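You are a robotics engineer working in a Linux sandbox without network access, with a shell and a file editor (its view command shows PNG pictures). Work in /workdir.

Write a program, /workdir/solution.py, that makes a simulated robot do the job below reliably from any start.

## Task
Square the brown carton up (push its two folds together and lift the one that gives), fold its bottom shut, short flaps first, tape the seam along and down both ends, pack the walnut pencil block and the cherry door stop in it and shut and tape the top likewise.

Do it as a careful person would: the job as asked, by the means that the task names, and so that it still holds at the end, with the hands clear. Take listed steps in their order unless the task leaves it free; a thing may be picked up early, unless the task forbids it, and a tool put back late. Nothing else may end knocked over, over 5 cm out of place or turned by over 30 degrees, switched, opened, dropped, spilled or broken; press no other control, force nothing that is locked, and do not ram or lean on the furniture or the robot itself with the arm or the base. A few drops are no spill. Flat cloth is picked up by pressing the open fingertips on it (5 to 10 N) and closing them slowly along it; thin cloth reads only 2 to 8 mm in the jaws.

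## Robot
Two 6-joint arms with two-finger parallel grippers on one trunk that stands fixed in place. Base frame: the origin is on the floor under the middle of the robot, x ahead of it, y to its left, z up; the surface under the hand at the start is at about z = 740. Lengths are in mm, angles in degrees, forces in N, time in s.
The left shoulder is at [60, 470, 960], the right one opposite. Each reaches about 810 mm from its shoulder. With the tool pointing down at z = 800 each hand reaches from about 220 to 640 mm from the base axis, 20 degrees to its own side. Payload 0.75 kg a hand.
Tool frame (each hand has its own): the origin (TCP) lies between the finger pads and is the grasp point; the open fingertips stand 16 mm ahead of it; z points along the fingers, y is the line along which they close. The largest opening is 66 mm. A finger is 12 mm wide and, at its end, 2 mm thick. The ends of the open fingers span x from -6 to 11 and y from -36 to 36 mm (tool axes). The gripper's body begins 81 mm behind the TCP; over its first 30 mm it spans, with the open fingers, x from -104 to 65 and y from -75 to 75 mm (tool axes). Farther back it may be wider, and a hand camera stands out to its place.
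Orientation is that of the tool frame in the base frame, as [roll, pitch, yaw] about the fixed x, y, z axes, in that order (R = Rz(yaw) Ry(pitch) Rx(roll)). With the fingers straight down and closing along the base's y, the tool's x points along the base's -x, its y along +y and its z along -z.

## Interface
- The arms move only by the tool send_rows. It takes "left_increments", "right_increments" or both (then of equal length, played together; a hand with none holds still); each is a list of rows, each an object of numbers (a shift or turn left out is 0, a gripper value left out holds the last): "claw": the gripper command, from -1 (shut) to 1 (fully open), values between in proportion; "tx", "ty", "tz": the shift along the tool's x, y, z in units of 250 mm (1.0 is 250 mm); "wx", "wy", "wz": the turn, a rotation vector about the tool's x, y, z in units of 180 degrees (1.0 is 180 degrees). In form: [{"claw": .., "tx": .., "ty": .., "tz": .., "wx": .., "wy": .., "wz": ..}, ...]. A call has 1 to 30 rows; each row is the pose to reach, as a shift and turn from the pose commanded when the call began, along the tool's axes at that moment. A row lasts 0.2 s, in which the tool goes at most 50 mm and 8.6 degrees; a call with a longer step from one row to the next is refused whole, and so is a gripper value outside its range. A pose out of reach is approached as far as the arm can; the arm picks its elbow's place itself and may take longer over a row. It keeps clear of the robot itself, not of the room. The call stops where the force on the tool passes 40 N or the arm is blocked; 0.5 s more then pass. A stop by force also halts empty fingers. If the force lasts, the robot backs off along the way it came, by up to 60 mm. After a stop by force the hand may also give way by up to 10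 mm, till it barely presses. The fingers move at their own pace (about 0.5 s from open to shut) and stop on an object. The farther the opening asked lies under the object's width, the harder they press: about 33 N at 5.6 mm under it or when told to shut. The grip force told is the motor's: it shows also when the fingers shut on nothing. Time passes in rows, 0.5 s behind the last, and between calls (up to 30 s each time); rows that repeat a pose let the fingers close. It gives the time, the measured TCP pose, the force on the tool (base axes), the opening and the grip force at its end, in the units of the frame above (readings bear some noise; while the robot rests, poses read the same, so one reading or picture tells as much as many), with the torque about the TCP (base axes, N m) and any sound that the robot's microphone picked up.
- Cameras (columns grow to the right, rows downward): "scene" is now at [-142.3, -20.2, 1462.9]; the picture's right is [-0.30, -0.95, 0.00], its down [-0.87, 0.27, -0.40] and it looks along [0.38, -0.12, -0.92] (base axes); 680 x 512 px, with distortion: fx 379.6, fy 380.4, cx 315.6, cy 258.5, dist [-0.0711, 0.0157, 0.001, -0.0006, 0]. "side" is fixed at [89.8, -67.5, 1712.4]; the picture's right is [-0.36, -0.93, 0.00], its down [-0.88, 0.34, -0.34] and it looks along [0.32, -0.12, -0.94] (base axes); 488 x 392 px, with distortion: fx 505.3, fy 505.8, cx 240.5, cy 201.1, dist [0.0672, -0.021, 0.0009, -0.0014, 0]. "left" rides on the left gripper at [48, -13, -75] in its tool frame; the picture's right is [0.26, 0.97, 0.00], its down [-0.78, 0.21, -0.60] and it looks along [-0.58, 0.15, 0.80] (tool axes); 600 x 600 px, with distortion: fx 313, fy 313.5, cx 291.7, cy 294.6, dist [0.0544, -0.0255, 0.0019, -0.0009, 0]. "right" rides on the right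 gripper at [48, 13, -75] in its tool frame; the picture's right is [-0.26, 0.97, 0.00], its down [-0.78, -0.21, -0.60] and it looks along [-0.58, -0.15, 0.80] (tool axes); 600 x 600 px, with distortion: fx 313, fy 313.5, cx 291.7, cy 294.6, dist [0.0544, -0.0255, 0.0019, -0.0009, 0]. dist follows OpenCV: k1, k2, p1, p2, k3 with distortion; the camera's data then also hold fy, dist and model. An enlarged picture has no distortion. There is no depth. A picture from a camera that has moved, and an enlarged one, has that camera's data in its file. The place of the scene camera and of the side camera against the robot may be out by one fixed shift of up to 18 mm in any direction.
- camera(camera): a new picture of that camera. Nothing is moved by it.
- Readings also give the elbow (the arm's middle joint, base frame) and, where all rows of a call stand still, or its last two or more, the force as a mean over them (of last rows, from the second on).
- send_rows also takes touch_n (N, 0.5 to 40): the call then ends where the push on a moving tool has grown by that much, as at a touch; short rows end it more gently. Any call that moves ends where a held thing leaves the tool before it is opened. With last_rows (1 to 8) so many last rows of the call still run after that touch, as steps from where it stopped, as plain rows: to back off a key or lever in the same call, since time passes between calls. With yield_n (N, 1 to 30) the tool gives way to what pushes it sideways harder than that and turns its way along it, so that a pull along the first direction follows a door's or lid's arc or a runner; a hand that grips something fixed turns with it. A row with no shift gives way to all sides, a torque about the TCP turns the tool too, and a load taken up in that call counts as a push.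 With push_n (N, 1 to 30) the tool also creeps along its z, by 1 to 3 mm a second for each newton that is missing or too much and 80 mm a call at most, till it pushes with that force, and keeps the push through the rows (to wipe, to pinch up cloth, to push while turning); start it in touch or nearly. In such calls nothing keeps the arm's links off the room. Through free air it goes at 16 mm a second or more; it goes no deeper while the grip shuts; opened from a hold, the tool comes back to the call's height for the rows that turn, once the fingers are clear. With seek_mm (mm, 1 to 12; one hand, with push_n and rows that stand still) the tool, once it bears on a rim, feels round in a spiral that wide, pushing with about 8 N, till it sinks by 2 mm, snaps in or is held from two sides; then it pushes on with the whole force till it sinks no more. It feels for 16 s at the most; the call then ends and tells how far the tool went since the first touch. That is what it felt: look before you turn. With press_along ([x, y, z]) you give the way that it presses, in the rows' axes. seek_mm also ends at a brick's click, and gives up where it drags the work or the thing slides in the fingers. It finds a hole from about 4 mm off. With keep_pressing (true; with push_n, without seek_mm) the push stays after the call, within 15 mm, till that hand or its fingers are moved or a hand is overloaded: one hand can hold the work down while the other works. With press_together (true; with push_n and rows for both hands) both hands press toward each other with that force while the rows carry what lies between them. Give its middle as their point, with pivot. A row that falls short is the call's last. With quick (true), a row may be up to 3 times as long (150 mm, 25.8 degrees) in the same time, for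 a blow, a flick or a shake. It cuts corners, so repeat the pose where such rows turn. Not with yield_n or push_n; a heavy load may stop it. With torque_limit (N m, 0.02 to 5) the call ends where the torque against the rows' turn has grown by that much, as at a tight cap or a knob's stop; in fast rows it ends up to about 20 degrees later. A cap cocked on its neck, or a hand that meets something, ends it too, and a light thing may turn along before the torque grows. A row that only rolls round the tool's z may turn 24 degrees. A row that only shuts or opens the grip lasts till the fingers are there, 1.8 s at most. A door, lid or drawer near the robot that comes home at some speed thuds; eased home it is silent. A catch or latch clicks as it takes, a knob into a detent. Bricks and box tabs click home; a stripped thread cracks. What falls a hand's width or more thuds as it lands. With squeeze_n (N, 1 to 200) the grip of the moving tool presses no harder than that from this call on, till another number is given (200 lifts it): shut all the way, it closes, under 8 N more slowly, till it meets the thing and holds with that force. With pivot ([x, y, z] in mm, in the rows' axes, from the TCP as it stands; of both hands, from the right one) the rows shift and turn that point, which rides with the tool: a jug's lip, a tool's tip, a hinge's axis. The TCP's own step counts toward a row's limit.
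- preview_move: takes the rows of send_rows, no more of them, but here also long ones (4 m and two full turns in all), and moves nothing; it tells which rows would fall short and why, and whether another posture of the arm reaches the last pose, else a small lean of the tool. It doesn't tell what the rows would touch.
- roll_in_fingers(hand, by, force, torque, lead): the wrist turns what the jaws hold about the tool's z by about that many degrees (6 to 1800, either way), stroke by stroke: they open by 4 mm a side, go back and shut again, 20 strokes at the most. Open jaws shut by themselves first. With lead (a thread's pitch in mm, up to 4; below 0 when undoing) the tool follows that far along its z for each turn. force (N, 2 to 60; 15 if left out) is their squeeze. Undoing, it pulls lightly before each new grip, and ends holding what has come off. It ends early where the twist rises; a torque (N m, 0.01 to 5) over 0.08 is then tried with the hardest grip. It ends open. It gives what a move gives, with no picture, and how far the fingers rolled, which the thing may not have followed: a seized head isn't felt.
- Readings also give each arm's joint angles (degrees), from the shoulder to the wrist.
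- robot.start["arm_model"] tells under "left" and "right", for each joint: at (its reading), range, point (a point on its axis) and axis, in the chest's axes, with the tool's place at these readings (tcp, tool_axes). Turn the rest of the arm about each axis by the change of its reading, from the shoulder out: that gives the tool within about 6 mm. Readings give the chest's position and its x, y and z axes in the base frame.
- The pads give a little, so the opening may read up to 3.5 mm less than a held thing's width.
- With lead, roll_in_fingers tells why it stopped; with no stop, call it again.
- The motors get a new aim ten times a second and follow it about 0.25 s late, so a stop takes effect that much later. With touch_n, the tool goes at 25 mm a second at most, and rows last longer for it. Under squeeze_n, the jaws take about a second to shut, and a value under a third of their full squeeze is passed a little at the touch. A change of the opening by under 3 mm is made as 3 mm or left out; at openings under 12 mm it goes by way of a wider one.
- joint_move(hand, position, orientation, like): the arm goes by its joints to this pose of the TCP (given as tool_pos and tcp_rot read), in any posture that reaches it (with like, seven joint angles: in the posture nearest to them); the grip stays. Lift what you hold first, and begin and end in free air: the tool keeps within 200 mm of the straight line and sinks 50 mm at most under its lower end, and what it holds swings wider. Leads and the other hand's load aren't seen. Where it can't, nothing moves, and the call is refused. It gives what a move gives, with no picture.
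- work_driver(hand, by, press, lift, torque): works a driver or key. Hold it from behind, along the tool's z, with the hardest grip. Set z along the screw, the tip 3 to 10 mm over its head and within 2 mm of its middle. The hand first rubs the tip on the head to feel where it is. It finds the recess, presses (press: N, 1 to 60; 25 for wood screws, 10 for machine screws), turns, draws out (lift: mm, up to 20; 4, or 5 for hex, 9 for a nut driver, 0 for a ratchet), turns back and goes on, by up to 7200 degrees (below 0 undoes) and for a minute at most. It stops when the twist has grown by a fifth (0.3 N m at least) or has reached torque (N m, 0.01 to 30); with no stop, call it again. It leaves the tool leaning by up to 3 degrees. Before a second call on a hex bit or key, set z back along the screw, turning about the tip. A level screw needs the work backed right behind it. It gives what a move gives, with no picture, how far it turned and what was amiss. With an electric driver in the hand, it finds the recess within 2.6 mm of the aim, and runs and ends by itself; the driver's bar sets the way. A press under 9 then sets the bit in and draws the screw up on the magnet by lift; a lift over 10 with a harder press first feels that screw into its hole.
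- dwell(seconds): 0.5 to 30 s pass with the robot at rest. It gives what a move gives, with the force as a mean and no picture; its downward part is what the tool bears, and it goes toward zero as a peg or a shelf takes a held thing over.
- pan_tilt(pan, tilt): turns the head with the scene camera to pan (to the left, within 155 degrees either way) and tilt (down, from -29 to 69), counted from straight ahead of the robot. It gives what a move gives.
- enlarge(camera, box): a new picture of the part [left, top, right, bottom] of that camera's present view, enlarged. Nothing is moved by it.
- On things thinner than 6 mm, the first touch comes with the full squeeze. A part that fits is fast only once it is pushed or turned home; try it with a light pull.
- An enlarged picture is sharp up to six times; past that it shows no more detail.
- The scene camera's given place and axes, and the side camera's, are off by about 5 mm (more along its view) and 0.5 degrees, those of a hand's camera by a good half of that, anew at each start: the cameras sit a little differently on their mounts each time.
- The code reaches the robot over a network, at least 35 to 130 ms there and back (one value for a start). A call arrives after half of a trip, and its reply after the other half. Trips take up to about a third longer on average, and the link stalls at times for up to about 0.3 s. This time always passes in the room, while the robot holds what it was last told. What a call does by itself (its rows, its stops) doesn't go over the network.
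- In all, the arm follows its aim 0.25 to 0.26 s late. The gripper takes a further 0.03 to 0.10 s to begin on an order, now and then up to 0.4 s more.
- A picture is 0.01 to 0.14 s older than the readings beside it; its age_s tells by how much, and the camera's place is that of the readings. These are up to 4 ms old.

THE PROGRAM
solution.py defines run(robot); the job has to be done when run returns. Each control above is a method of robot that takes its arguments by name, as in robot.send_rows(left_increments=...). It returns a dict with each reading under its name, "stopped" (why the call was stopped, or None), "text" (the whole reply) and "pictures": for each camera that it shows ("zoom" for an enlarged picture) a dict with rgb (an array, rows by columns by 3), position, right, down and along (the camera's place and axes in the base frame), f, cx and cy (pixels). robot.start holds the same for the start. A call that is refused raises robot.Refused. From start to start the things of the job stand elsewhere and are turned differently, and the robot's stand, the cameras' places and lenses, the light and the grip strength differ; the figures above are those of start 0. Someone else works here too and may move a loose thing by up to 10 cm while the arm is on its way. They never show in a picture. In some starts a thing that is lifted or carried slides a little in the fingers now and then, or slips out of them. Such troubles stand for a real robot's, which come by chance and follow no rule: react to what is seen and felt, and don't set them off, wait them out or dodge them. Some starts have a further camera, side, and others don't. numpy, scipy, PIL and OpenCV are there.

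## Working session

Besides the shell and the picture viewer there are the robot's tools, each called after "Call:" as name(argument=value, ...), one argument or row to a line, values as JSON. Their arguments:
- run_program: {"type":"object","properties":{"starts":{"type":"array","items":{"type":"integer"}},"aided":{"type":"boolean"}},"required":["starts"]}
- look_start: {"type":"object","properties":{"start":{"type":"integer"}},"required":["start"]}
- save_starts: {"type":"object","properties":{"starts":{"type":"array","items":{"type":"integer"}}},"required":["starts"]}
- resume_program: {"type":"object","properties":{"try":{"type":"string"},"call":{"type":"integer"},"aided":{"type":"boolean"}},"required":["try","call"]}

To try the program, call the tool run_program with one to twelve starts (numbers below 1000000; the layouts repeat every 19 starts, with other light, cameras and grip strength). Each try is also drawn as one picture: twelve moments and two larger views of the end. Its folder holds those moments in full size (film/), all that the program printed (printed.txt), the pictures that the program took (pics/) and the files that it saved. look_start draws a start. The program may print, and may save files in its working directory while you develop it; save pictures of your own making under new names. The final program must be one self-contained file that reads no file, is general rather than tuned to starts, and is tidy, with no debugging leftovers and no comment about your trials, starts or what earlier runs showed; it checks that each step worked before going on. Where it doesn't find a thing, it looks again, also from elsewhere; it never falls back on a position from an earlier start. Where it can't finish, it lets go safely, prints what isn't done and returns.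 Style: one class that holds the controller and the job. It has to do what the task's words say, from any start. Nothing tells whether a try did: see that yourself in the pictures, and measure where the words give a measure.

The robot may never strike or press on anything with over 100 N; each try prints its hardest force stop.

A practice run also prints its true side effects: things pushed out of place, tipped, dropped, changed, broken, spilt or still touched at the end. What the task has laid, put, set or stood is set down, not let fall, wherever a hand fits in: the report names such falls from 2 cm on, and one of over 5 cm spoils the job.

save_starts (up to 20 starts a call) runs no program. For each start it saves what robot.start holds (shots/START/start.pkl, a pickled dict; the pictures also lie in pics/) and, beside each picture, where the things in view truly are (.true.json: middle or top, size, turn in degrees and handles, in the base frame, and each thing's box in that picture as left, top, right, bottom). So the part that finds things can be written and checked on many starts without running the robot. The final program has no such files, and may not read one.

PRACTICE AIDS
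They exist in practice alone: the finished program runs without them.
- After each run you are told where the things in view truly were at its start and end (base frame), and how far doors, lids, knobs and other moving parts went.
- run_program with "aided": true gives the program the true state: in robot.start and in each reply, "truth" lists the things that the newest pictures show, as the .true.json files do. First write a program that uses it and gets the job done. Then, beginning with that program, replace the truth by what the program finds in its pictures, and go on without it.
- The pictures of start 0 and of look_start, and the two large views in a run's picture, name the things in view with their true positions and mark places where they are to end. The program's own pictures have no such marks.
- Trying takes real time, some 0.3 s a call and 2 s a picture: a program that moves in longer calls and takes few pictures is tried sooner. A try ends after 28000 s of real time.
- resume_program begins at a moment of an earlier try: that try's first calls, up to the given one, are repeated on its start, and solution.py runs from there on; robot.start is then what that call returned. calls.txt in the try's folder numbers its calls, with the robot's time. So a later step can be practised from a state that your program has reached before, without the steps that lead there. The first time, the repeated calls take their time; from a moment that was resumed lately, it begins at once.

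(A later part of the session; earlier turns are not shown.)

```bash
cd /workdir; cat src/p6*.py
```

```text
    # ------------------------------------------------------------ shutting the flaps

    def flaps(self):
        """Look at the upper flaps. Taped ones are known to be shut; the tape's edges would pass for theirs."""
        taped = any(flap['index'] in self.taped for flap in mouth(self.things['carton']).values())
        return mouth(self.find('carton', folds=2., flaps=0. if taped else 10.))

    def crease_short_flaps(self):
        """Pinch each short flap and bend it in; pushing on upright ones would fold the whole carton flat."""
        for side in ('left', 'right'):
            flap = self.flaps()[side]
            if flap['angle'] > 12:
                continue

            def at(angle, back, lean):
                point, edgeward, _ = on_flap(flap, angle, 42 + back, -CARD / 2)
                return tip_at(point + 18 * ahead, frame(sin(lean) * ahead - cos(lean) * edgeward, -ahead))

            ahead, angles = unit(np.cross(flap['out'], UP)) * np.sign(flap['out'][1]), np.linspace(flap['angle'], 52, 7)
            way = self.choose('right', ([at(angles[0], 52, lean)] + [at(angle, 0, lean) for angle in angles]
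                                        + [at(26, 0, lean), at(26, 56, lean)] for lean in (10, 15, 20, 25, 5)), ('carton',), 50)
            if not way:
                raise RuntimeError('a short flap is out of reach')
            self.travel('right', way[0], 50)
            self.still_there('carton')
            self.move(12, right=way[1])
            self.grasp('right', .8, 8)
            self.move(8, {'right': -3 * UP}, right=way[2:-2])
            self.call('dwell', seconds=1.5)
            self.move(10, {'right': 0 * UP}, right=way[-2])
            self.grip(right=36.)
            self.expect({flap['index']: 23})
            self.move(15, right=way[-1])

    def fold_short_flaps(self):
        """Push both short flaps in at once, and hold them so far down that they stay level."""
        for attempt in range(5):
            flaps = self.flaps()
            start = min(flaps[hand]['angle'] for hand in HANDS)
            if start > 85 - 2 * attempt:
                return

            def at(hand, angle, off=0.):
                point, _, normal = on_flap(flaps[hand], angle, np.interp(angle, (30, 60, 110), (58, 48, 36)), off)
                return touching(point, normal, pointing(heading(-flaps[hand]['out']), np.interp(angle, (100, 135), (42, 57))))

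            for hand in HANDS:
                self.travel(hand, at(hand, start, 22), 20)
            self.still_there('carton', flaps=10.)
            for angles in np.split(np.linspace(start, 134, 15), 3):
                self.move(8, {hand: -6 * on_flap(flaps[hand], angles[-1], 0)[2] for hand in HANDS},
                          **{hand: [at(hand, angle) for angle in angles] for hand in HANDS})
            self.call('dwell', seconds=4)
            self.expect({flaps[hand]['index']: 88 for hand in HANDS})
            self.relax(**{hand: [at(hand, 110), at(hand, 85), at(hand, 60), at(hand, 20, 45)] for hand in HANDS})
        raise RuntimeError('the short flaps spring open')

    @staticmethod
    def pinching(flap, end, angle, back=0.):
        """The pose in which a hand pinches a long flap from its own end. Unlike a push, a pinch doesn't shove the light carton."""
        point, edgeward, _ = on_flap(flap, angle, 44, -CARD / 2)
        lean = 28 if end[1] > 0 else 20
        axes = frame(-cos(lean) * end - sin(lean) * edgeward, -np.sign(end[1]) * edgeward)
        return tip_at(point + 72 * end - back * axes[:, 2], axes)

    def fold_near_flap(self):
        """With the right hand on the short flaps, the left folds the near long flap over them."""
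        flaps = self.flaps()
        if flaps['near']['angle'] > 30:
            return
        at = functools.partial(self.pinching, flaps['near'], flaps['left']['out'])
        hold = tip_at((flaps['left']['hinge'] + flaps['right']['hinge']) / 2 + 25 * flaps['far']['out'], frame(-UP, flaps['near']['out']))
        self.travel('right', shifted(hold, 60 * UP), FULL_OPENING)
        self.travel('left', at(flaps['near']['angle'], 70), 46)
        self.still_there('carton', flaps=10.)
        self.move(8, {'right': -4 * UP}, right=shifted(hold, -5 * UP))
        self.move(12, left=at(flaps['near']['angle']))
        self.grasp('left', .8, 8)
        self.move(8, left=[at(angle) for angle in np.linspace(flaps['near']['angle'], 76, 7)[1:]])
        self.relax(20, right=shifted(hold, 110 * UP + 8 * flaps['far']['out']))
        self.move(8, left=at(64))
        self.expect({flaps['near']['index']: 60, flaps['left']['index']: 88, flaps['right']['index']: 88})

    def fold_far_flap(self):
        flaps = self.flaps()
        if flaps['far']['angle'] > 30:
            return
        at = functools.partial(self.pinching, flaps['far'], flaps['right']['out'])
        self.travel('right', at(flaps['far']['angle'], 70), 46)
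        self.move(12, right=at(flaps['far']['angle']))
        self.grasp('right', .8, 8)
        self.move(8, right=[at(angle) for angle in np.linspace(flaps['far']['angle'], 72, 7)[1:]])
        self.call('dwell', seconds=2)
        self.release_flap('right', 'far')

    def release_flap(self, hand, side):
        """Let a pinched long flap come back to where it rests, and only then let go; else it drags on a finger."""
        flaps = mouth(self.things['carton'])
        at = functools.partial(self.pinching, flaps[side], flaps[hand]['out'])
        self.move(8, **{hand: [at(58), at(44)]})
        self.grip(**{hand: 30.})
        self.expect({flaps[side]['index']: 38})
        self.move(15, **{hand: at(44, 75)})

    def shut_long_flaps(self):
        """Press the far flap down with the right hand, and let the left take over both."""
        flaps = self.flaps()
        far, left = flaps['far'], flaps['left']['out']
        if min(far['angle'], flaps['near']['angle']) < 25:
            raise RuntimeError('the long flaps spring open')
        if far['angle'] < 72:
            def at(angle, axes, off=0.):
                point, _, normal = on_flap(far, angle, np.interp(angle, (45, 90), (60, 48)), off)
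                return touching(point - 15 * left, normal, axes)

            way = self.choose('right', ([at(far['angle'], axes, 20)] + [at(angle, axes) for angle in np.linspace(far['angle'], 90, 5)]
                                        for bearing in (110, 90, 70) for dip in (55, 65) for axes in [pointing(bearing, dip)]), ('carton',), 0)
            if not way:
                raise RuntimeError('the far flap is out of reach')
            self.travel('right', way[0], 0)
            self.move(7, {'right': -8 * UP}, right=way[1:])
            self.press(right=-12 * UP)
            self.expect({far['index']: 90})
        if not self.opening['left'] and self.width('left') > .8:
            self.release_flap('left', 'near')
        self.hold_shut()
        if self.push['right'].any():
            self.relax(right=shifted(self.aim('right'), 60 * UP - 30 * left))

    def hold_shut(self):
        """Press the left hand's open fingertips on both long flaps, near the carton's left end."""
        flaps = self.flaps()
        near, left = flaps['near'], flaps['left']['out']
        axes = pointing(heading(-left), 35)

        def at(angle, off=0.):
            point = on_flap(near, angle, np.interp(angle, (30, 90), (58, 42.5)), off)[0]
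            return tip_at(point + 82 * left, axes, 11, -34)

        start = min(near['angle'] - 8 * (near['angle'] < 72), flaps['far']['angle'], 88)
        self.travel('left', shifted(at(start, 14), 14 * UP), FULL_OPENING)
        self.move(7, {'left': -5 * UP}, left=[at(angle) for angle in np.linspace(start, 90, 5)])
        self.press(left=-20 * UP)
        self.expect({flap['index']: 90 for flap in flaps.values()})

    # ------------------------------------------------------------ taping

    def see_gun(self, *cameras):
        """Note how the gun sits in the fingers; it may have swung about the line along which they close."""
        gun, tool, tried = self.things['tape gun'], self.pose('right'), []
        views, turns = [self.view(camera, gun) for camera in cameras], tool[1] * [2., 5., 2.]
        for swing in np.r_[0, np.arange(0, 131, 10) - self.gun_pivot()]:
            guess = dict(gun, pose=compose(tool, swung(self.held['right'][1], PADS, swing * LEFT)))
            spread = np.block([[tool[1] * [4., 1.5, 4.], np.cross(np.radians(turns.T), guess['pose'][0] - tool[0]).T], [np.zeros((3, 3)), turns]])
            tried.append(self.fitted(views, guess, spread))
        gun, match = max(tried, key=lambda found: found[1])
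        if match < LEAST_MATCH['tape gun'] / 2:
            raise RuntimeError('the tape gun is not to be seen in the hand')
        self.things['tape gun'], self.held['right'] = gun, ('tape gun', compose(invert(tool), gun['pose']))

    def pick(self, hand, name, way, opening, least, most, centre=np.zeros(3)):
        """Come along a way to a thing, and take hold of it. The jaws turn it square, with the given centre between them."""
        self.travel(hand, way[0], opening)
        self.still_there(name)
        self.move(10, **{hand: way[1]})
        self.settle(hand)
        self.grasp(hand, least, most)
        pose = compose(invert(self.pose(hand)), self.things[name]['pose'])
        across = pose[1][:, np.abs(pose[1][1]).argmax()]
        pose = swung(pose, PADS, np.degrees(np.cross(across * np.sign(across[1]), LEFT)))
        self.held[hand], self.taken_at[hand] = (name, shifted(pose, -LEFT * (pose[0] + pose[1] @ centre))), way[1]

    def gun_pivot(self):
        """How far the gun has swung in the fingers: 0 across them as it lay, 90 in line with them."""
        nose = self.held['right'][1][1][:, 0]
        return heading((-nose[0], nose[2]))

    def take_gun(self):
        """Take the tape gun by its handle, and let it swing down till it is in line with the fingers."""
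        if not self.holds('right'):
            gun = self.find('tape gun')
            if not self.gun_home or not self.gun_out and self.steps(self.gun_home, gun['pose'], 30, 15) > 1:
                self.gun_home = gun['pose']  # if someone has moved it, that is its place now
            hold = tip_at(compose(gun['pose'], (HANDLE, np.eye(3)))[0] * LEVEL + (TABLE + 20) * UP, pointing(heading(gun['pose'][1][:, 0]), 90))
            self.pick('right', 'tape gun', [shifted(hold, 65 * UP), hold], 56, 14, 30, HANDLE)
            self.gun_out = True
            self.nudge(14, right=290 * UP + 20 * gun['pose'][1][:, 0])
            self.see_gun('right')
        for _ in range(7):
            if self.gun_pivot() > 86:
                return
            turn = np.clip(90 - self.gun_pivot(), 8, 40)
            self.move(8, right=(self.aim('right')[0], self.aim('right')[1] @ spin(-turn * LEFT)))
            self.see_gun('right')
        raise RuntimeError('the tape gun does not swing into line')

    def put_gun_back(self):
        """Set the gun's nose on the table, and lower its handle while it swings back in the fingers."""
        self.see_gun('right', 'scene')
        upside_down = self.held['right'][1][1][1, 1] < 0
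        pivot, nose = self.gun_pivot() - 180 * upside_down, compose(self.gun_home, (NOSE, np.eye(3)))[0]
        way = [compose(swung(self.gun_home, nose, 52 * share * self.gun_home[1][:, 1]),
                       invert(swung(self.held['right'][1], PADS, (share - 1) * pivot * LEFT))) for share in np.linspace(1, 0, 9)]
        self.travel('right', shifted(way[0], 45 * UP))
        self.move(8, right=way[0])
        self.held['right'] = None
        self.things['tape gun'] = dict(self.things['tape gun'], pose=self.gun_home)
        self.move(10, right=way[1:])
        self.grip(right=56.)
        self.nudge(20, right=90 * UP)

    def return_gun(self):
        for _ in range(3):
            self.put_away()
            if self.steps(self.find('tape gun', shift=12., turn=6.)['pose'], self.gun_home, 30, 15) == 1:
                self.gun_out = False
                return
            self.take_gun()
        raise RuntimeError('the tape gun is not in its place')

    def check_tape(self, *ends):
        """See that the tape, yellower than the card, lies flat on both long flaps from the middle to these ends."""
        flaps = mouth(self.find('carton', flaps=0.))
        view, middle = self.view('scene', self.things['carton']), (flaps['near']['hinge'] + flaps['far']['hinge']) / 2
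        for end in ends:
            points = middle + np.outer(np.arange(0, 96, 5), flaps[end]['out']) + np.outer((-11, 11, -45, 45), flaps['far']['out'])[:, None]
            yellow = sample(view['log'], project(view['lens'], self.camera_pose(view), points))[..., 2]
            yellow = yellow > np.median(yellow[2:]) + .15
            if yellow[:2].mean() < .85 or yellow[2:].mean() > .2:
                raise RuntimeError('the tape does not hold the seam')

    def tape_half(self):
        """Tape the seam from its middle to the right end and down that wall, and tear the tape off."""
        flaps = self.flaps()
        if min(flaps[side]['angle'] for side in ('near', 'far')) < 82:
            raise RuntimeError('the long flaps are not shut')
        out = flaps['right']['out']
        edge = (flaps['near']['hinge'] + flaps['far']['hinge']) / 2 + (LONG + CARD) * out + CARD / 2 * UP

        def at(point, tilt):
            axes = spin(tilt * np.cross(UP, out)) @ np.column_stack([-UP, -out, np.cross(UP, out)])
            return compose((point - axes @ ROLLER, axes), invert(self.held['right'][1]))

        start = edge - (LONG + CARD + 9) * out + ROLLER_RADIUS * UP
        self.travel('right', at(start + 35 * UP, 20))
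        self.see_gun('right', 'scene')
        self.move(8, right=at(start + 16 * UP, 20))
        self.settle('right')
        self.move(5, right=at(start, 20))
        longer = self.press(right=-8 * UP)['right'] @ self.aim('right')[1]
        self.held['right'] = 'tape gun', shifted(self.held['right'][1], -longer)
        self.sounds = ''
        self.move(6, {'right': -9 * UP}, right=at(edge + ROLLER_RADIUS * UP - 22 * out, 20))
        self.move(4, right=at(edge + ROLLER_RADIUS * UP - (2 + np.clip(out @ self.overshoot('right'), -10, 15)) * out, 20))
        for angle in (10, 20, 30, 45, 60, 75, 90):
            normal = cos(angle) * UP + sin(angle) * out
            self.move(8, {'right': -8 * normal}, right=at(edge + ROLLER_RADIUS * normal, 20 + .72 * angle))
        edge = edge + self.press(right=-8 * out)['right']
        end = edge + ROLLER_RADIUS * out - 52 * UP
        self.move(5, right=at(end, 85))
        for tilt in (78, 71, 64, 57, 50):
            if 'snap' not in self.sounds:
                self.move(4, right=at(end, tilt))
        self.relax(8, right=at(end + 70 * out, tilt))
        for away in (110, 150, 190):
            if 'snap' not in self.sounds:
                self.move(8, right=at(end + away * out, 85))
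        self.relax(left=shifted(self.aim('left'), 70 * UP))
        self.park('left')
        self.expect({flap['index']: 90 for flap in flaps.values()})
        self.check_tape('right')
        self.taped.add(flaps['right']['index'])

    def face_untaped_end(self):
        """Turn the carton so that an end that still needs tape is on the right."""
        carton = self.find('carton', shift=12., turn=8.)
        end = next(flap for flap in map(mouth(carton).get, ('right', 'left')) if flap['index'] not in self.taped)
        self.swivel(heading(carton['pose'][1][:, 0]) - 90 - heading(end['out']), self.standing_place())
```

```bash
cd /workdir; cat src/p1.py src/p3.py
```

```text
"""Set up a flat carton, tape its bottom, pack two wooden things, then shut and tape its top.

Lengths are in mm and angles in degrees. A pose is a pair (position, rotation matrix) in the base frame.
The arms' readings are off by some degrees, so the arms and cameras are first calibrated on the flat
carton. From then on every step is planned from shape models that are fitted to the pictures.
"""
import functools
import itertools
import math
import re

import cv2
import numpy as np
from scipy.linalg import block_diag
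from scipy.ndimage import gaussian_filter1d, maximum_filter1d
from scipy.spatial import ConvexHull
from scipy.spatial.transform import Rotation

# ---------------------------------------------------------------- geometry

AHEAD, LEFT, UP = np.eye(3)
LEVEL = np.array([1., 1., 0.])
TABLE = 740.


def sin(angle):
    return math.sin(math.radians(angle))


def cos(angle):
    return math.cos(math.radians(angle))


def wrap(angle, period=360):
    return (angle + period / 2) % period - period / 2


def norm(v):
    return np.linalg.norm(v, axis=-1)


def unit(v):
    return np.asarray(v, float) / norm(v)


def ramp(value, zero, one):
    return np.clip((value - zero) / (one - zero), 0, 1)


def spin(vector):
    """The rotation matrix of a rotation vector."""
    return cv2.Rodrigues(np.radians(np.asarray(vector, float)))[0]


def turn_of(R):
    """The rotation vector of a rotation matrix."""
    return np.degrees(Rotation.from_matrix(R).as_rotvec())


def heading(v):
    return math.degrees(math.atan2(v[1], v[0]))


def toward(bearing):
    return np.array([cos(bearing), sin(bearing), 0.])


def frame(z, x):
    """The axes with this z, and with x as near to the given one as can be."""
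    z = unit(z)
    x = unit(x - z * (x @ z))
    return np.column_stack([x, np.cross(z, x), z])


def pointing(bearing, dip, roll=0):
    """Tool axes with the fingers toward a bearing and below the level; at roll 0 the jaws are level."""
    ahead = toward(bearing)
    return frame(cos(dip) * ahead - sin(dip) * UP, -sin(dip) * ahead - cos(dip) * UP) @ spin(roll * UP)


def compose(a, b):
    return a[0] + a[1] @ b[0], a[1] @ b[1]


def invert(pose):
    return -pose[1].T @ pose[0], pose[1].T


def shifted(pose, offset):
    return pose[0] + offset, pose[1]


def swung(pose, centre, turn):
    """The pose after a turn (a rotation vector) about a point."""
    R = spin(turn)
    return centre + R @ (pose[0] - centre), R @ pose[1]


def between(a, b, t):
    return a[0] + t * (b[0] - a[0]), a[1] @ spin(t * turn_of(a[1].T @ b[1]))


def block(x, y, z):
    """An axis-parallel box from its spans, as (middle, axes, half sizes)."""
    spans = np.array([x, y, z], float)
    return spans.mean(1), np.eye(3), np.abs(spans[:, 1] - spans[:, 0]) / 2


def placed(pose, boxes):
    return [compose(pose, box) + (box[2],) for box in boxes]


def skin(boxes, step=18):
    """Points on the faces of boxes."""
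    points = []
    for middle, R, half in boxes:
        grid = np.stack(np.meshgrid(*[np.linspace(-1, 1, int(2 * h / step) + 2) for h in half]), -1).reshape(-1, 3)
        points.append(middle + (grid[np.abs(grid).max(1) == 1] * half) @ R.T)
    return np.vstack(points)


def distance(clouds, boxes, limit=60.):
    """For each cloud of points, its distance to the nearest box, up to a limit; below zero if it is in one."""
    clouds = np.asarray(clouds)
    least, low, high = np.full(len(clouds), limit), clouds.min(1), clouds.max(1)
    for middle, R, half in boxes:
        extent = np.abs(R) @ half + limit
        near = ((low < middle + extent) & (high > middle - extent)).all(1)
        if near.any():
            out = np.abs((clouds[near] - middle) @ R) - half
            least[near] = np.minimum(least[near], (norm(np.maximum(out, 0)) + np.minimum(out.max(-1), 0)).min(1))
    return least


# ---------------------------------------------------------------- the robot's build

HANDS = ('left', 'right')
SHOULDER = {'left': np.array([60., 470., 960.]), 'right': np.array([60., -470., 960.])}
JOINT_SIGNS = {'left': np.array([-1., 1, 1, -1, 1, -1]), 'right': np.ones(6)}
JOINT_RANGE = np.array([[-175., -104, 24, -175, 4, -175], [175., 70, 178, 175, 126, 175]])
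JOINT_STIFFNESS = np.array([95., 400, 200, 40, 90, 25])  # N m per radian
JOINT_LAG = np.array([[.13, 1.45, .35, .25, .2, .15], [-.13, -.35, -.45, -.25, -.2, -.25]])  # falling, rising
UPPER_ARM, FOREARM, WRIST = np.array([60., 0., 300.]), 300., 200.
FLANGE = np.array([[0., 0, 1], [0, 1, 0], [-1, 0, 0]])
FULL_OPENING = 66.
PADS = np.array([2.5, 0., 10.])  # what is held swings about this point
BASE_PLATE = block((-300, 185), (-800, 800), (780, 833))
TABLE_TOP = block((150, 1200), (-1200, 1200), (TABLE - 200, TABLE))
# What the readings may be off by: for each arm its joints, its base, and its camera's place and axes; then the head's
ERROR_SIZES = np.array(([1, 1, 1, 3, 3, 3] + [6] * 3 + [3] * 3 + [.4] * 3) * 2 + [11] * 3 + [.5] * 3)
ERRORS_OF = {'left': slice(0, 15), 'right': slice(15, 30), 'scene': slice(30, 36)}


def forward(hand, joints):
    """The tool's pose, and a point on each joint's axis with the axis."""
    q = joints * JOINT_SIGNS[hand]
    waist = spin(q[0] * UP)
    elbow = SHOULDER[hand] + waist @ spin(q[1] * LEFT) @ UPPER_ARM
    forearm = waist @ spin((q[1] + q[2] - 90) * LEFT)
    wrist = elbow + FOREARM * forearm[:, 0]
    rolled = forearm @ spin(q[3] * AHEAD)
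    palm = rolled @ spin(q[4] * LEFT) @ spin(q[5] * AHEAD)
    points = np.array([SHOULDER[hand], SHOULDER[hand], elbow, wrist, wrist, wrist])
    axes = np.array([UP, waist[:, 1], waist[:, 1], forearm[:, 0], rolled[:, 1], palm[:, 0]])
    return (wrist + WRIST * palm[:, 0], palm @ FLANGE), points, axes * JOINT_SIGNS[hand][:, None]


def inverse(hand, pose):
    """The joint angles for a tool pose, elbow up and wrist bent forward; None if it is too far."""
    x, y, z = pose[0] - WRIST * pose[1][:, 2] - SHOULDER[hand]
    out, upper = math.hypot(x, y), norm(UPPER_ARM)
    span = math.hypot(out, z)
    if not 80 < span < upper + FOREARM - .5:
        return None
    lean = math.atan2(out, z) - math.acos((upper ** 2 + span ** 2 - FOREARM ** 2) / (2 * upper * span))
    shoulder = lean - math.atan2(UPPER_ARM[0], UPPER_ARM[2])
    elbow = (math.atan2(out - upper * math.sin(lean), z - upper * math.cos(lean)) - shoulder + 1) % math.tau - 1
    arm = np.degrees([math.atan2(y, x), shoulder, elbow])
    M = (spin(arm[0] * UP) @ spin((arm[1] + arm[2] - 90) * LEFT)).T @ pose[1] @ FLANGE.T
    wrist = np.degrees([math.atan2(M[1, 0], -M[2, 0]), math.acos(np.clip(M[0, 0], -1, 1)), math.atan2(M[0, 1], M[0, 2])])
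    return np.r_[arm, wrist] * JOINT_SIGNS[hand]


def leeway(joints):
    """How far the joints are from the ends of their ranges; below zero beyond them."""
    return -99. if joints is None else min((joints - JOINT_RANGE[0]).min(), (JOINT_RANGE[1] - joints).min())


def hand_boxes(hand, opening):
    """The gripper in tool axes: fingers, slide, the two cameras and the wrist."""
    side = 1 if hand == 'right' else -1
    fingers = [block((-6 - 20 * f, 11 + 14 * f * f), (s * opening / 2, s * (opening / 2 + 2 + 20 * f)),
                     (16 - 65 * f, 16 - 65 * f + 22)) for f in (1 / 3, 2 / 3, 1) for s in (1, -1)]
    links = block((-20, 20), (-opening / 2 - 30, opening / 2 + 30), (-76, -49))
    return fingers + [links, block((-20, 20), (-77, 77), (-100, -76)), block((-120, -65), (-25, 25), (-137, -93)),
                      block((40, 65), (side, 25 * side), (-98, -75)), block((-60, 30), (-25, 25), (-150, -100)),
                      block((-35, 30), (-28, 28), (-225, -150))]


@functools.lru_cache(None)
def hand_skin(hand, opening):
    return skin(hand_boxes(hand, opening))


def limb_boxes(points, axes):
    """The upper arm and the forearm."""
    return [((a + b) / 2, frame(b - a, axes[1]), np.array([30, 30, norm(b - a) / 2 + 15]))
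            for a, b in ((points[1], points[2]), (points[2], points[3]))]


def tip_at(point, R, across=2.5, sideways=0.):
    """The tool pose that has the fingertips at a point; across picks a place on their width, -6 to 11."""
    return point - R @ [across, sideways, 16], R


def touching(point, normal, R):
    """The tool pose that has the fingertips' foremost edge at a point of a face."""
    return tip_at(point, R, -6 if R[:, 0] @ normal > 0 else 11)

# ---------------------------------------------------------------- the controller and the job

PARKED = {'left': tip_at(np.array([330., 330., 1000.]), pointing(-40, 70)),
          'right': tip_at(np.array([330., -600., 1000.]), pointing(0, 85))}
CLEARANCE = 22.
# Where to search for each thing: the middle and usual yaw, how far from it, and the turns to try
SEARCH = {'leaflet': ((700, -150, -90), (200, 300), range(-36, 37, 6)),
          'carton': ((400, -180, -90), (240, 400), range(-72, 73, 6)),
          'tape gun': ((430, -500, 0), (240, 320), range(-80, 81, 8)),
          'pencil block': ((440, 20, 0), (200, 420), range(0, 180, 12)),
          'door stop': ((440, 20, 0), (200, 420), range(0, 360, 12))}
LEAST_MATCH = {'leaflet': .4, 'carton': .5, 'tape gun': .5, 'pencil block': .6, 'door stop': .55}
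# Bearing, dip and roll of the hands for the calibration; they span the postures of the job
CALIBRATION_VIEWS = {'left': [(-70, 55, 0), (-80, 58, -85), (-105, 38, 0), (-70, 55, 70),
                              (-50, 75, 0), (-95, 30, -50), (-115, 55, 20), (-85, 42, 30)],
                     'right': [(0, 88, 0), (75, 55, 0), (90, 35, -80), (30, 50, 70),
                               (115, 55, 0), (50, 40, 0), (90, 70, -90), (65, 45, -90)]}
# Along each item: where it balances, and the ends by which it is lowered into the carton
ITEMS = {'pencil block': (0., -39., 39.), 'door stop': (-30., -44.)}
ATTEMPTS = 4


class CartonPacker:
    """Moves the two arms, keeps track of the things, and does the job step by step."""

    def __init__(self, robot):
        self.robot, self.reading, self.sounds = robot, robot.start, ''
        self.errors, self.errors_cov = np.zeros(len(ERROR_SIZES)), np.diag(ERROR_SIZES ** 2)
        self.things, self.overview, self.taken_at = {}, None, {}
        self.gun_home, self.gun_out = None, False
        self.squared, self.taped, self.lifted, self.packed = False, set(), set(), set()
        self.opening = {hand: float(robot.start[hand + '_gripper_width']) for hand in HANDS}
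        self.held = dict.fromkeys(HANDS)  # a thing's name and its pose in tool axes
        self.sent, self.goal, self.lean, self.trim, self.push = {}, {}, {}, {}, {}
        self.start_afresh()

    # ------------------------------------------------------------ readings

    def call(self, control, **arguments):
        reply = getattr(self.robot, control)(**arguments)
        if 'left_tool_pos' in reply:
            self.reading = reply
        self.sounds += ' '.join(line for line in reply.get('text', '').splitlines() if line.startswith('heard'))
        for hand in HANDS:
            if self.held[hand]:
                name, pose = self.held[hand]
                self.things[name] = dict(self.things[name], pose=compose(self.pose(hand), pose))
        return reply

    def joints(self, hand):
        return np.delete(np.array(self.reading[hand + '_joint angles'], float), 2)

    def width(self, hand):
        return self.reading[hand + '_gripper_width']

    def read_pose(self, hand):
        R = Rotation.from_euler('xyz', self.reading[hand + '_tcp_rot'], degrees=True).as_matrix()
        return np.array(self.reading[hand + '_tool_pos'], float), R

    def arm(self, hand, joints, errors=None):
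        """Where the tool and the joints truly are at these joint readings."""
        error = (self.errors if errors is None else errors)[ERRORS_OF[hand]]
        pose, points, axes = forward(hand, joints + error[:6])
        return shifted(pose, error[6:9]), points + error[6:9], axes

    def pose(self, hand):
        return self.arm(hand, self.joints(hand))[0]

    def joints_for(self, hand, pose):
        """The joint readings at which the tool truly has this pose; None if it is too far."""
        error = self.errors[ERRORS_OF[hand]]
        joints = inverse(hand, shifted(pose, -error[6:9]))
        return None if joints is None else joints - error[:6]

    def start_afresh(self):
        """Take the present poses as the commanded ones, as the robot does at the start and after a stop."""
        for hand in HANDS:
            self.sent[hand], self.goal[hand] = self.read_pose(hand), self.joints(hand)
            self.lean[hand], self.trim[hand], self.push[hand] = np.zeros(6), np.zeros(6), np.zeros(3)

    def aim(self, hand):
        return self.arm(hand, self.goal[hand])[0]

    def holds(self, hand):
        return self.held[hand] and self.held[hand][0]

    def tip(self, hand, pose):
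        """What a hand touches things with at this pose: its fingertips, or the tape gun's roller."""
        offset = compose(self.held[hand][1], (ROLLER, np.eye(3)))[0] if self.holds(hand) == 'tape gun' else 16 * UP
        return pose[0] + pose[1] @ offset

    def overshoot(self, hand):
        return self.tip(hand, self.pose(hand)) - self.tip(hand, self.aim(hand))

    # ------------------------------------------------------------ moving

    def commands(self, hand, track, push):
        """The poses to command so that the soft, rubbing joints follow a track while the tool's push goes over
        to the given one."""
        poses, before = [], self.push[hand]
        for k, joints in enumerate(track):
            self.lean[hand] = np.clip(self.lean[hand] + (joints - self.goal[hand]) / .15, -1, 1)
            self.goal[hand], self.push[hand] = joints, before + (push - before) * (k + 1) / len(track)
            pose, points, axes = self.arm(hand, joints)
            falling, rising = JOINT_LAG.copy()
            falling[1] *= ((points[2] + 1.5 * points[3] - 2.5 * points[0]) @ np.cross(axes[1], UP)) / 1000
            lag = falling + (rising - falling) * (self.lean[hand] + 1) / 2
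            torques = np.cross(axes, self.tip(hand, pose) - points) @ self.push[hand] / 1000
            order = joints - lag + self.trim[hand] + np.degrees(torques / JOINT_STIFFNESS)
            poses.append(forward(hand, np.clip(order, JOINT_RANGE[0] - [0, 0, 6, 0, 0, 0], JOINT_RANGE[1]))[0])
        return poses

    def follow(self, tracks, push=None, opening=None):
        """Play joint tracks of one or both hands. push and opening are given by hand; both last beyond the call."""
        count, push = max(map(len, tracks.values())), dict(self.push, **push or {})
        self.opening.update(opening or {})
        self.play({hand: self.commands(hand, track + track[-1:] * (count - len(track)), push[hand]) for hand, track in tracks.items()})

    def play(self, orders):
        """Command lists of poses, by hand, in rows that are short enough."""
        rows = [{hand: self.sent[hand] for hand in orders}]
        for poses in zip(*orders.values()):
            legs = {hand: (rows[-1][hand], pose) for hand, pose in zip(orders, poses)}
            parts = max(self.steps(*leg, 45, 8) for leg in legs.values())
            rows += [{hand: between(*leg, (k + 1) / parts) for hand, leg in legs.items()} for k in range(parts)]
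        for first in range(1, len(rows), 30):
            batch = rows[first:first + 30]
            stopped = self.call('send_rows', **{hand + '_increments': self.increments(hand, [row[hand] for row in batch])
                                                for hand in orders})['stopped']
            freed = re.search(r'row (\d+) \((\w+) hand\): the held thing left', stopped or '')
            if freed and self.opening[freed[2]]:  # open fingers were only wedged apart
                rest = {hand: [row.get(hand, self.sent[hand]) for row in rows[first + int(freed[1]) - 1:]] for hand in HANDS}
                self.sent = {hand: self.read_pose(hand) for hand in HANDS}
                return self.play(rest)
            self.sent.update(batch[-1])
            if stopped:
                self.start_afresh()
            for hand in HANDS:
                if self.held[hand] and (self.width(hand) < 12 or freed and freed[2] == hand):
                    name, self.held[hand] = self.holds(hand), None
                    position, R = self.things[name]['pose']
                    self.things[name] = lying(name, *position[:2], heading(R[:, 1]) - 90)
                    raise RuntimeError('the %s has slipped out of the hand' % name)
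            if stopped:
                raise RuntimeError('a move was stopped: ' + stopped)

    def increments(self, hand, poses):
        rows, claw = [], 2 * self.opening[hand] / FULL_OPENING - 1
        for pose in poses:
            shift, R = compose(invert(self.sent[hand]), pose)
            values = np.r_[shift / 250, turn_of(R) / 180, np.clip(claw, -1, 1)].tolist()
            rows.append(dict(zip(('tx', 'ty', 'tz', 'wx', 'wy', 'wz', 'claw'), values)))
        return rows

    @staticmethod
    def steps(a, b, length, angle):
        return max(1, math.ceil(norm(b[0] - a[0]) / length), math.ceil(norm(turn_of(a[1].T @ b[1])) / angle))

    def tracks(self, ways, step):
        """Joint tracks along straight lines through each hand's poses, in step with each other; None if a hand
        can't follow its way."""
        tracks = {hand: [] for hand in ways}
        for k in range(max(map(len, ways.values())) - 1):
            legs = {hand: way[k:k + 2] for hand, way in ways.items() if k + 1 < len(way)}
            count = max(self.steps(*leg, step, min(6, step / 2)) for leg in legs.values())
            for hand, leg in legs.items():
                tracks[hand] += [self.joints_for(hand, between(*leg, (j + 1) / count)) for j in range(count)]
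        for track in tracks.values():
            if min(map(leeway, track)) < -1.5 or np.abs(np.diff(track, axis=0)).max(initial=0) > 60:
                return None
        return tracks

    def move(self, step=12, push=None, opening=None, **ways):
        """Move hands in straight lines to a pose, or through a list of poses; step is the way of a row."""
        ways = {hand: [self.aim(hand)] + (way if isinstance(way, list) else [way]) for hand, way in ways.items()}
        tracks = self.tracks(ways, step)
        if not tracks:
            raise RuntimeError('a move is out of reach')
        self.follow(tracks, push, opening)

    def nudge(self, step=12, push=None, **offsets):
        self.move(step, push, **{hand: shifted(self.aim(hand), offset) for hand, offset in offsets.items()})

    def bear(self, **pushes):
        """Change the force with which hands press, where they are."""
        self.follow({hand: [self.goal[hand]] * 3 for hand in pushes}, push=pushes)

    def grip(self, **openings):
        self.follow({hand: [self.goal[hand]] * 3 for hand in openings}, opening=openings)

    def press(self, **pushes):
        """Press on what the hands are at, and move their aims to where it truly is; tells by how much, by hand."""
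        self.bear(**pushes)
        moved = dict.fromkeys(pushes, np.zeros(3))
        for _ in range(4):
            offsets = {hand: unit(push) * (unit(push) @ self.overshoot(hand)) for hand, push in pushes.items()}
            if max(map(norm, offsets.values())) < 2:
                return moved
            self.nudge(4, **offsets)
            moved = {hand: moved[hand] + offsets[hand] for hand in pushes}
        raise RuntimeError('a hand found nothing to press on')

    def relax(self, step=12, opening=None, **ways):
        """Stop pressing, and then move away."""
        self.follow({hand: [self.goal[hand]] * 2 for hand in ways}, push=dict.fromkeys(ways, np.zeros(3)), opening=opening)
        self.move(step, **ways)

    def grasp(self, hand, least, most):
        self.grip(**{hand: 0.})
        if not least < self.width(hand) < most:
            raise RuntimeError('the %s hand missed its hold' % hand)

    def settle(self, *hands):
        """In free air: take out what the joints still fall short of their goal."""
        for _ in range(3):
            off = [hand for hand in hands if self.steps(self.pose(hand), self.aim(hand), 1.5, .7) > 1]
            if not off:
                return
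            for hand in off:
                short = self.goal[hand] - self.joints(hand)
                lean = np.where(np.abs(short) > .12, np.sign(short), self.lean[hand])
                self.trim[hand] = np.clip(self.trim[hand] + short * np.where(lean == self.lean[hand], 1, .3), -4, 4)
                self.lean[hand] = lean
            self.follow({hand: [self.goal[hand]] for hand in off})

    # ------------------------------------------------------------ keeping clear

    def arm_boxes(self, hand):
        pose, points, axes = self.arm(hand, self.joints(hand))
        return placed(pose, hand_boxes(hand, self.width(hand))) + limb_boxes(points, axes)

    def thing_boxes(self, *spared):
        """The room that the things take. Spare things by name, and the carton's bodies by number."""
        return [box for name, thing in self.things.items() if name not in spared
                for k, box in enumerate(boxes_of(thing)) if name != 'carton' or k not in spared]

    def obstacles(self, hand, spared=()):
        """What a hand must keep clear of. Until the things are found, that is all the room they might take."""
        spared += (self.holds(hand),)
        boxes = [BASE_PLATE] + self.thing_boxes(*spared)
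        boxes += [] if 'table' in spared else [TABLE_TOP]
        boxes += [] if 'arm' in spared else self.arm_boxes(HANDS[hand == 'left'])
        if 'leaflet' not in self.things:
            boxes += [block((150, 900), (-900, 900), (TABLE, 840)), block((660, 900), (-550, 250), (TABLE, 1010))]
        return boxes

    def clearances(self, hand, track, boxes, opening=None):
        """How near the hand, what it holds and the forearm come to the boxes at each point of a track."""
        points = hand_skin(hand, round(self.opening[hand] if opening is None else opening))
        if self.held[hand]:
            name, pose = self.held[hand]
            points = np.vstack([points, skin(boxes_of(dict(self.things[name], pose=pose)))])
        arms = [self.arm(hand, joints) for joints in track]
        forearms = [np.linspace(arm[1][2], arm[1][3], 12) for arm in arms]
        return np.minimum(distance([points @ R.T + p for (p, R), _, _ in arms], boxes), distance(forearms, boxes, 100.) - 36)

    def ease(self, hand, way, spared=(), opening=None):
        """How well a hand can play a list of poses: 1 with room to spare in joints and space, 0 or less if not at all."""
        tracks = self.tracks({hand: way[:1] + way}, 35)
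        if not tracks:
            return -1.
        track = np.array(tracks[hand])
        room = self.clearances(hand, track, self.obstacles(hand, spared), opening).min()
        return min(1., min(map(leeway, track)) / 10, (track[:, 4].min() - 6) / 14, (room - 2) / 16)

    def choose(self, hand, ways, spared=(), opening=None):
        """The first of the ways that a hand plays with ease, else the easiest; None if it can play none."""
        best, chosen = 0., None
        for way in ways:
            ease = self.ease(hand, way, spared, opening)
            if ease > best + .05 * bool(chosen):
                best, chosen = ease, way
            if best > .94:
                break
        return chosen

    def detours(self, hand, start, end):
        """Lists of joint readings to go by: none at first, then ever bolder ones, back from and above both ends."""
        yield []
        rng = np.random.default_rng(0)
        for boldness in np.linspace(.3, 1.5, 400):
            vias = []
            for joints in (start, end):
                pose = self.arm(hand, joints)[0]
                offset = rng.uniform(0, 180) * UP - rng.uniform(0, 120) * pose[1][:, 2] + rng.normal(0, 50, 3) * LEVEL
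                via = self.joints_for(hand, shifted(pose, boldness * offset))
                if leeway(via) > 0 and rng.random() < .8:
                    vias.append(via)
            yield vias

    def free_track(self, hand, stops, boxes, opening, step):
        """The joint track through these readings if it keeps clear, else None. Near its ends less room will do."""
        track = stops[:1]
        for a, b in zip(stops, stops[1:]):
            track += list(np.linspace(a, b, 3 + int(norm((b - a) * [10, 10, 8, 6, 6, 5]) / step))[1:])
        gone = np.r_[0, np.cumsum(norm(np.diff([self.arm(hand, joints)[0][0] for joints in track], axis=0)))]
        room = self.clearances(hand, track, boxes, opening)
        needed = np.minimum(max(room[0], 0) + .15 * gone, max(room[-1], 0) + .15 * (gone[-1] - gone)) - 3
        return track if (room >= np.minimum(needed, CLEARANCE))[1:-1].all() else None

    def travel(self, hand, pose, opening=None, exact=True):
        """Go to a pose through free air, around whatever is in the way."""
        start, end = self.goal[hand], self.joints_for(hand, pose)
        if leeway(end) < 0:
            raise RuntimeError('the %s hand cannot reach' % hand)
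        boxes, opening = self.obstacles(hand), self.opening[hand] if opening is None else opening
        for vias in self.detours(hand, start, end):
            track = self.free_track(hand, [start] + vias + [end], boxes, opening, 28)
            if track and self.free_track(hand, [start] + vias + [end], boxes, opening, 7):
                break
        else:
            raise RuntimeError('the %s hand finds no free way' % hand)
        self.trim[hand], self.push[hand] = np.zeros(6), np.zeros(3)
        closing = [start] * 2 * (opening < self.opening[hand] - 10)
        self.follow({hand: closing + track[1:-1] + [(track[-2] + 2 * end) / 3, end]}, opening={hand: opening})
        if exact:
            self.settle(hand)

    def park(self, *hands):
        for hand in hands or HANDS:
            if norm(self.aim(hand)[0] - PARKED[hand][0]) > 40:
                self.travel(hand, PARKED[hand], exact=False)
```

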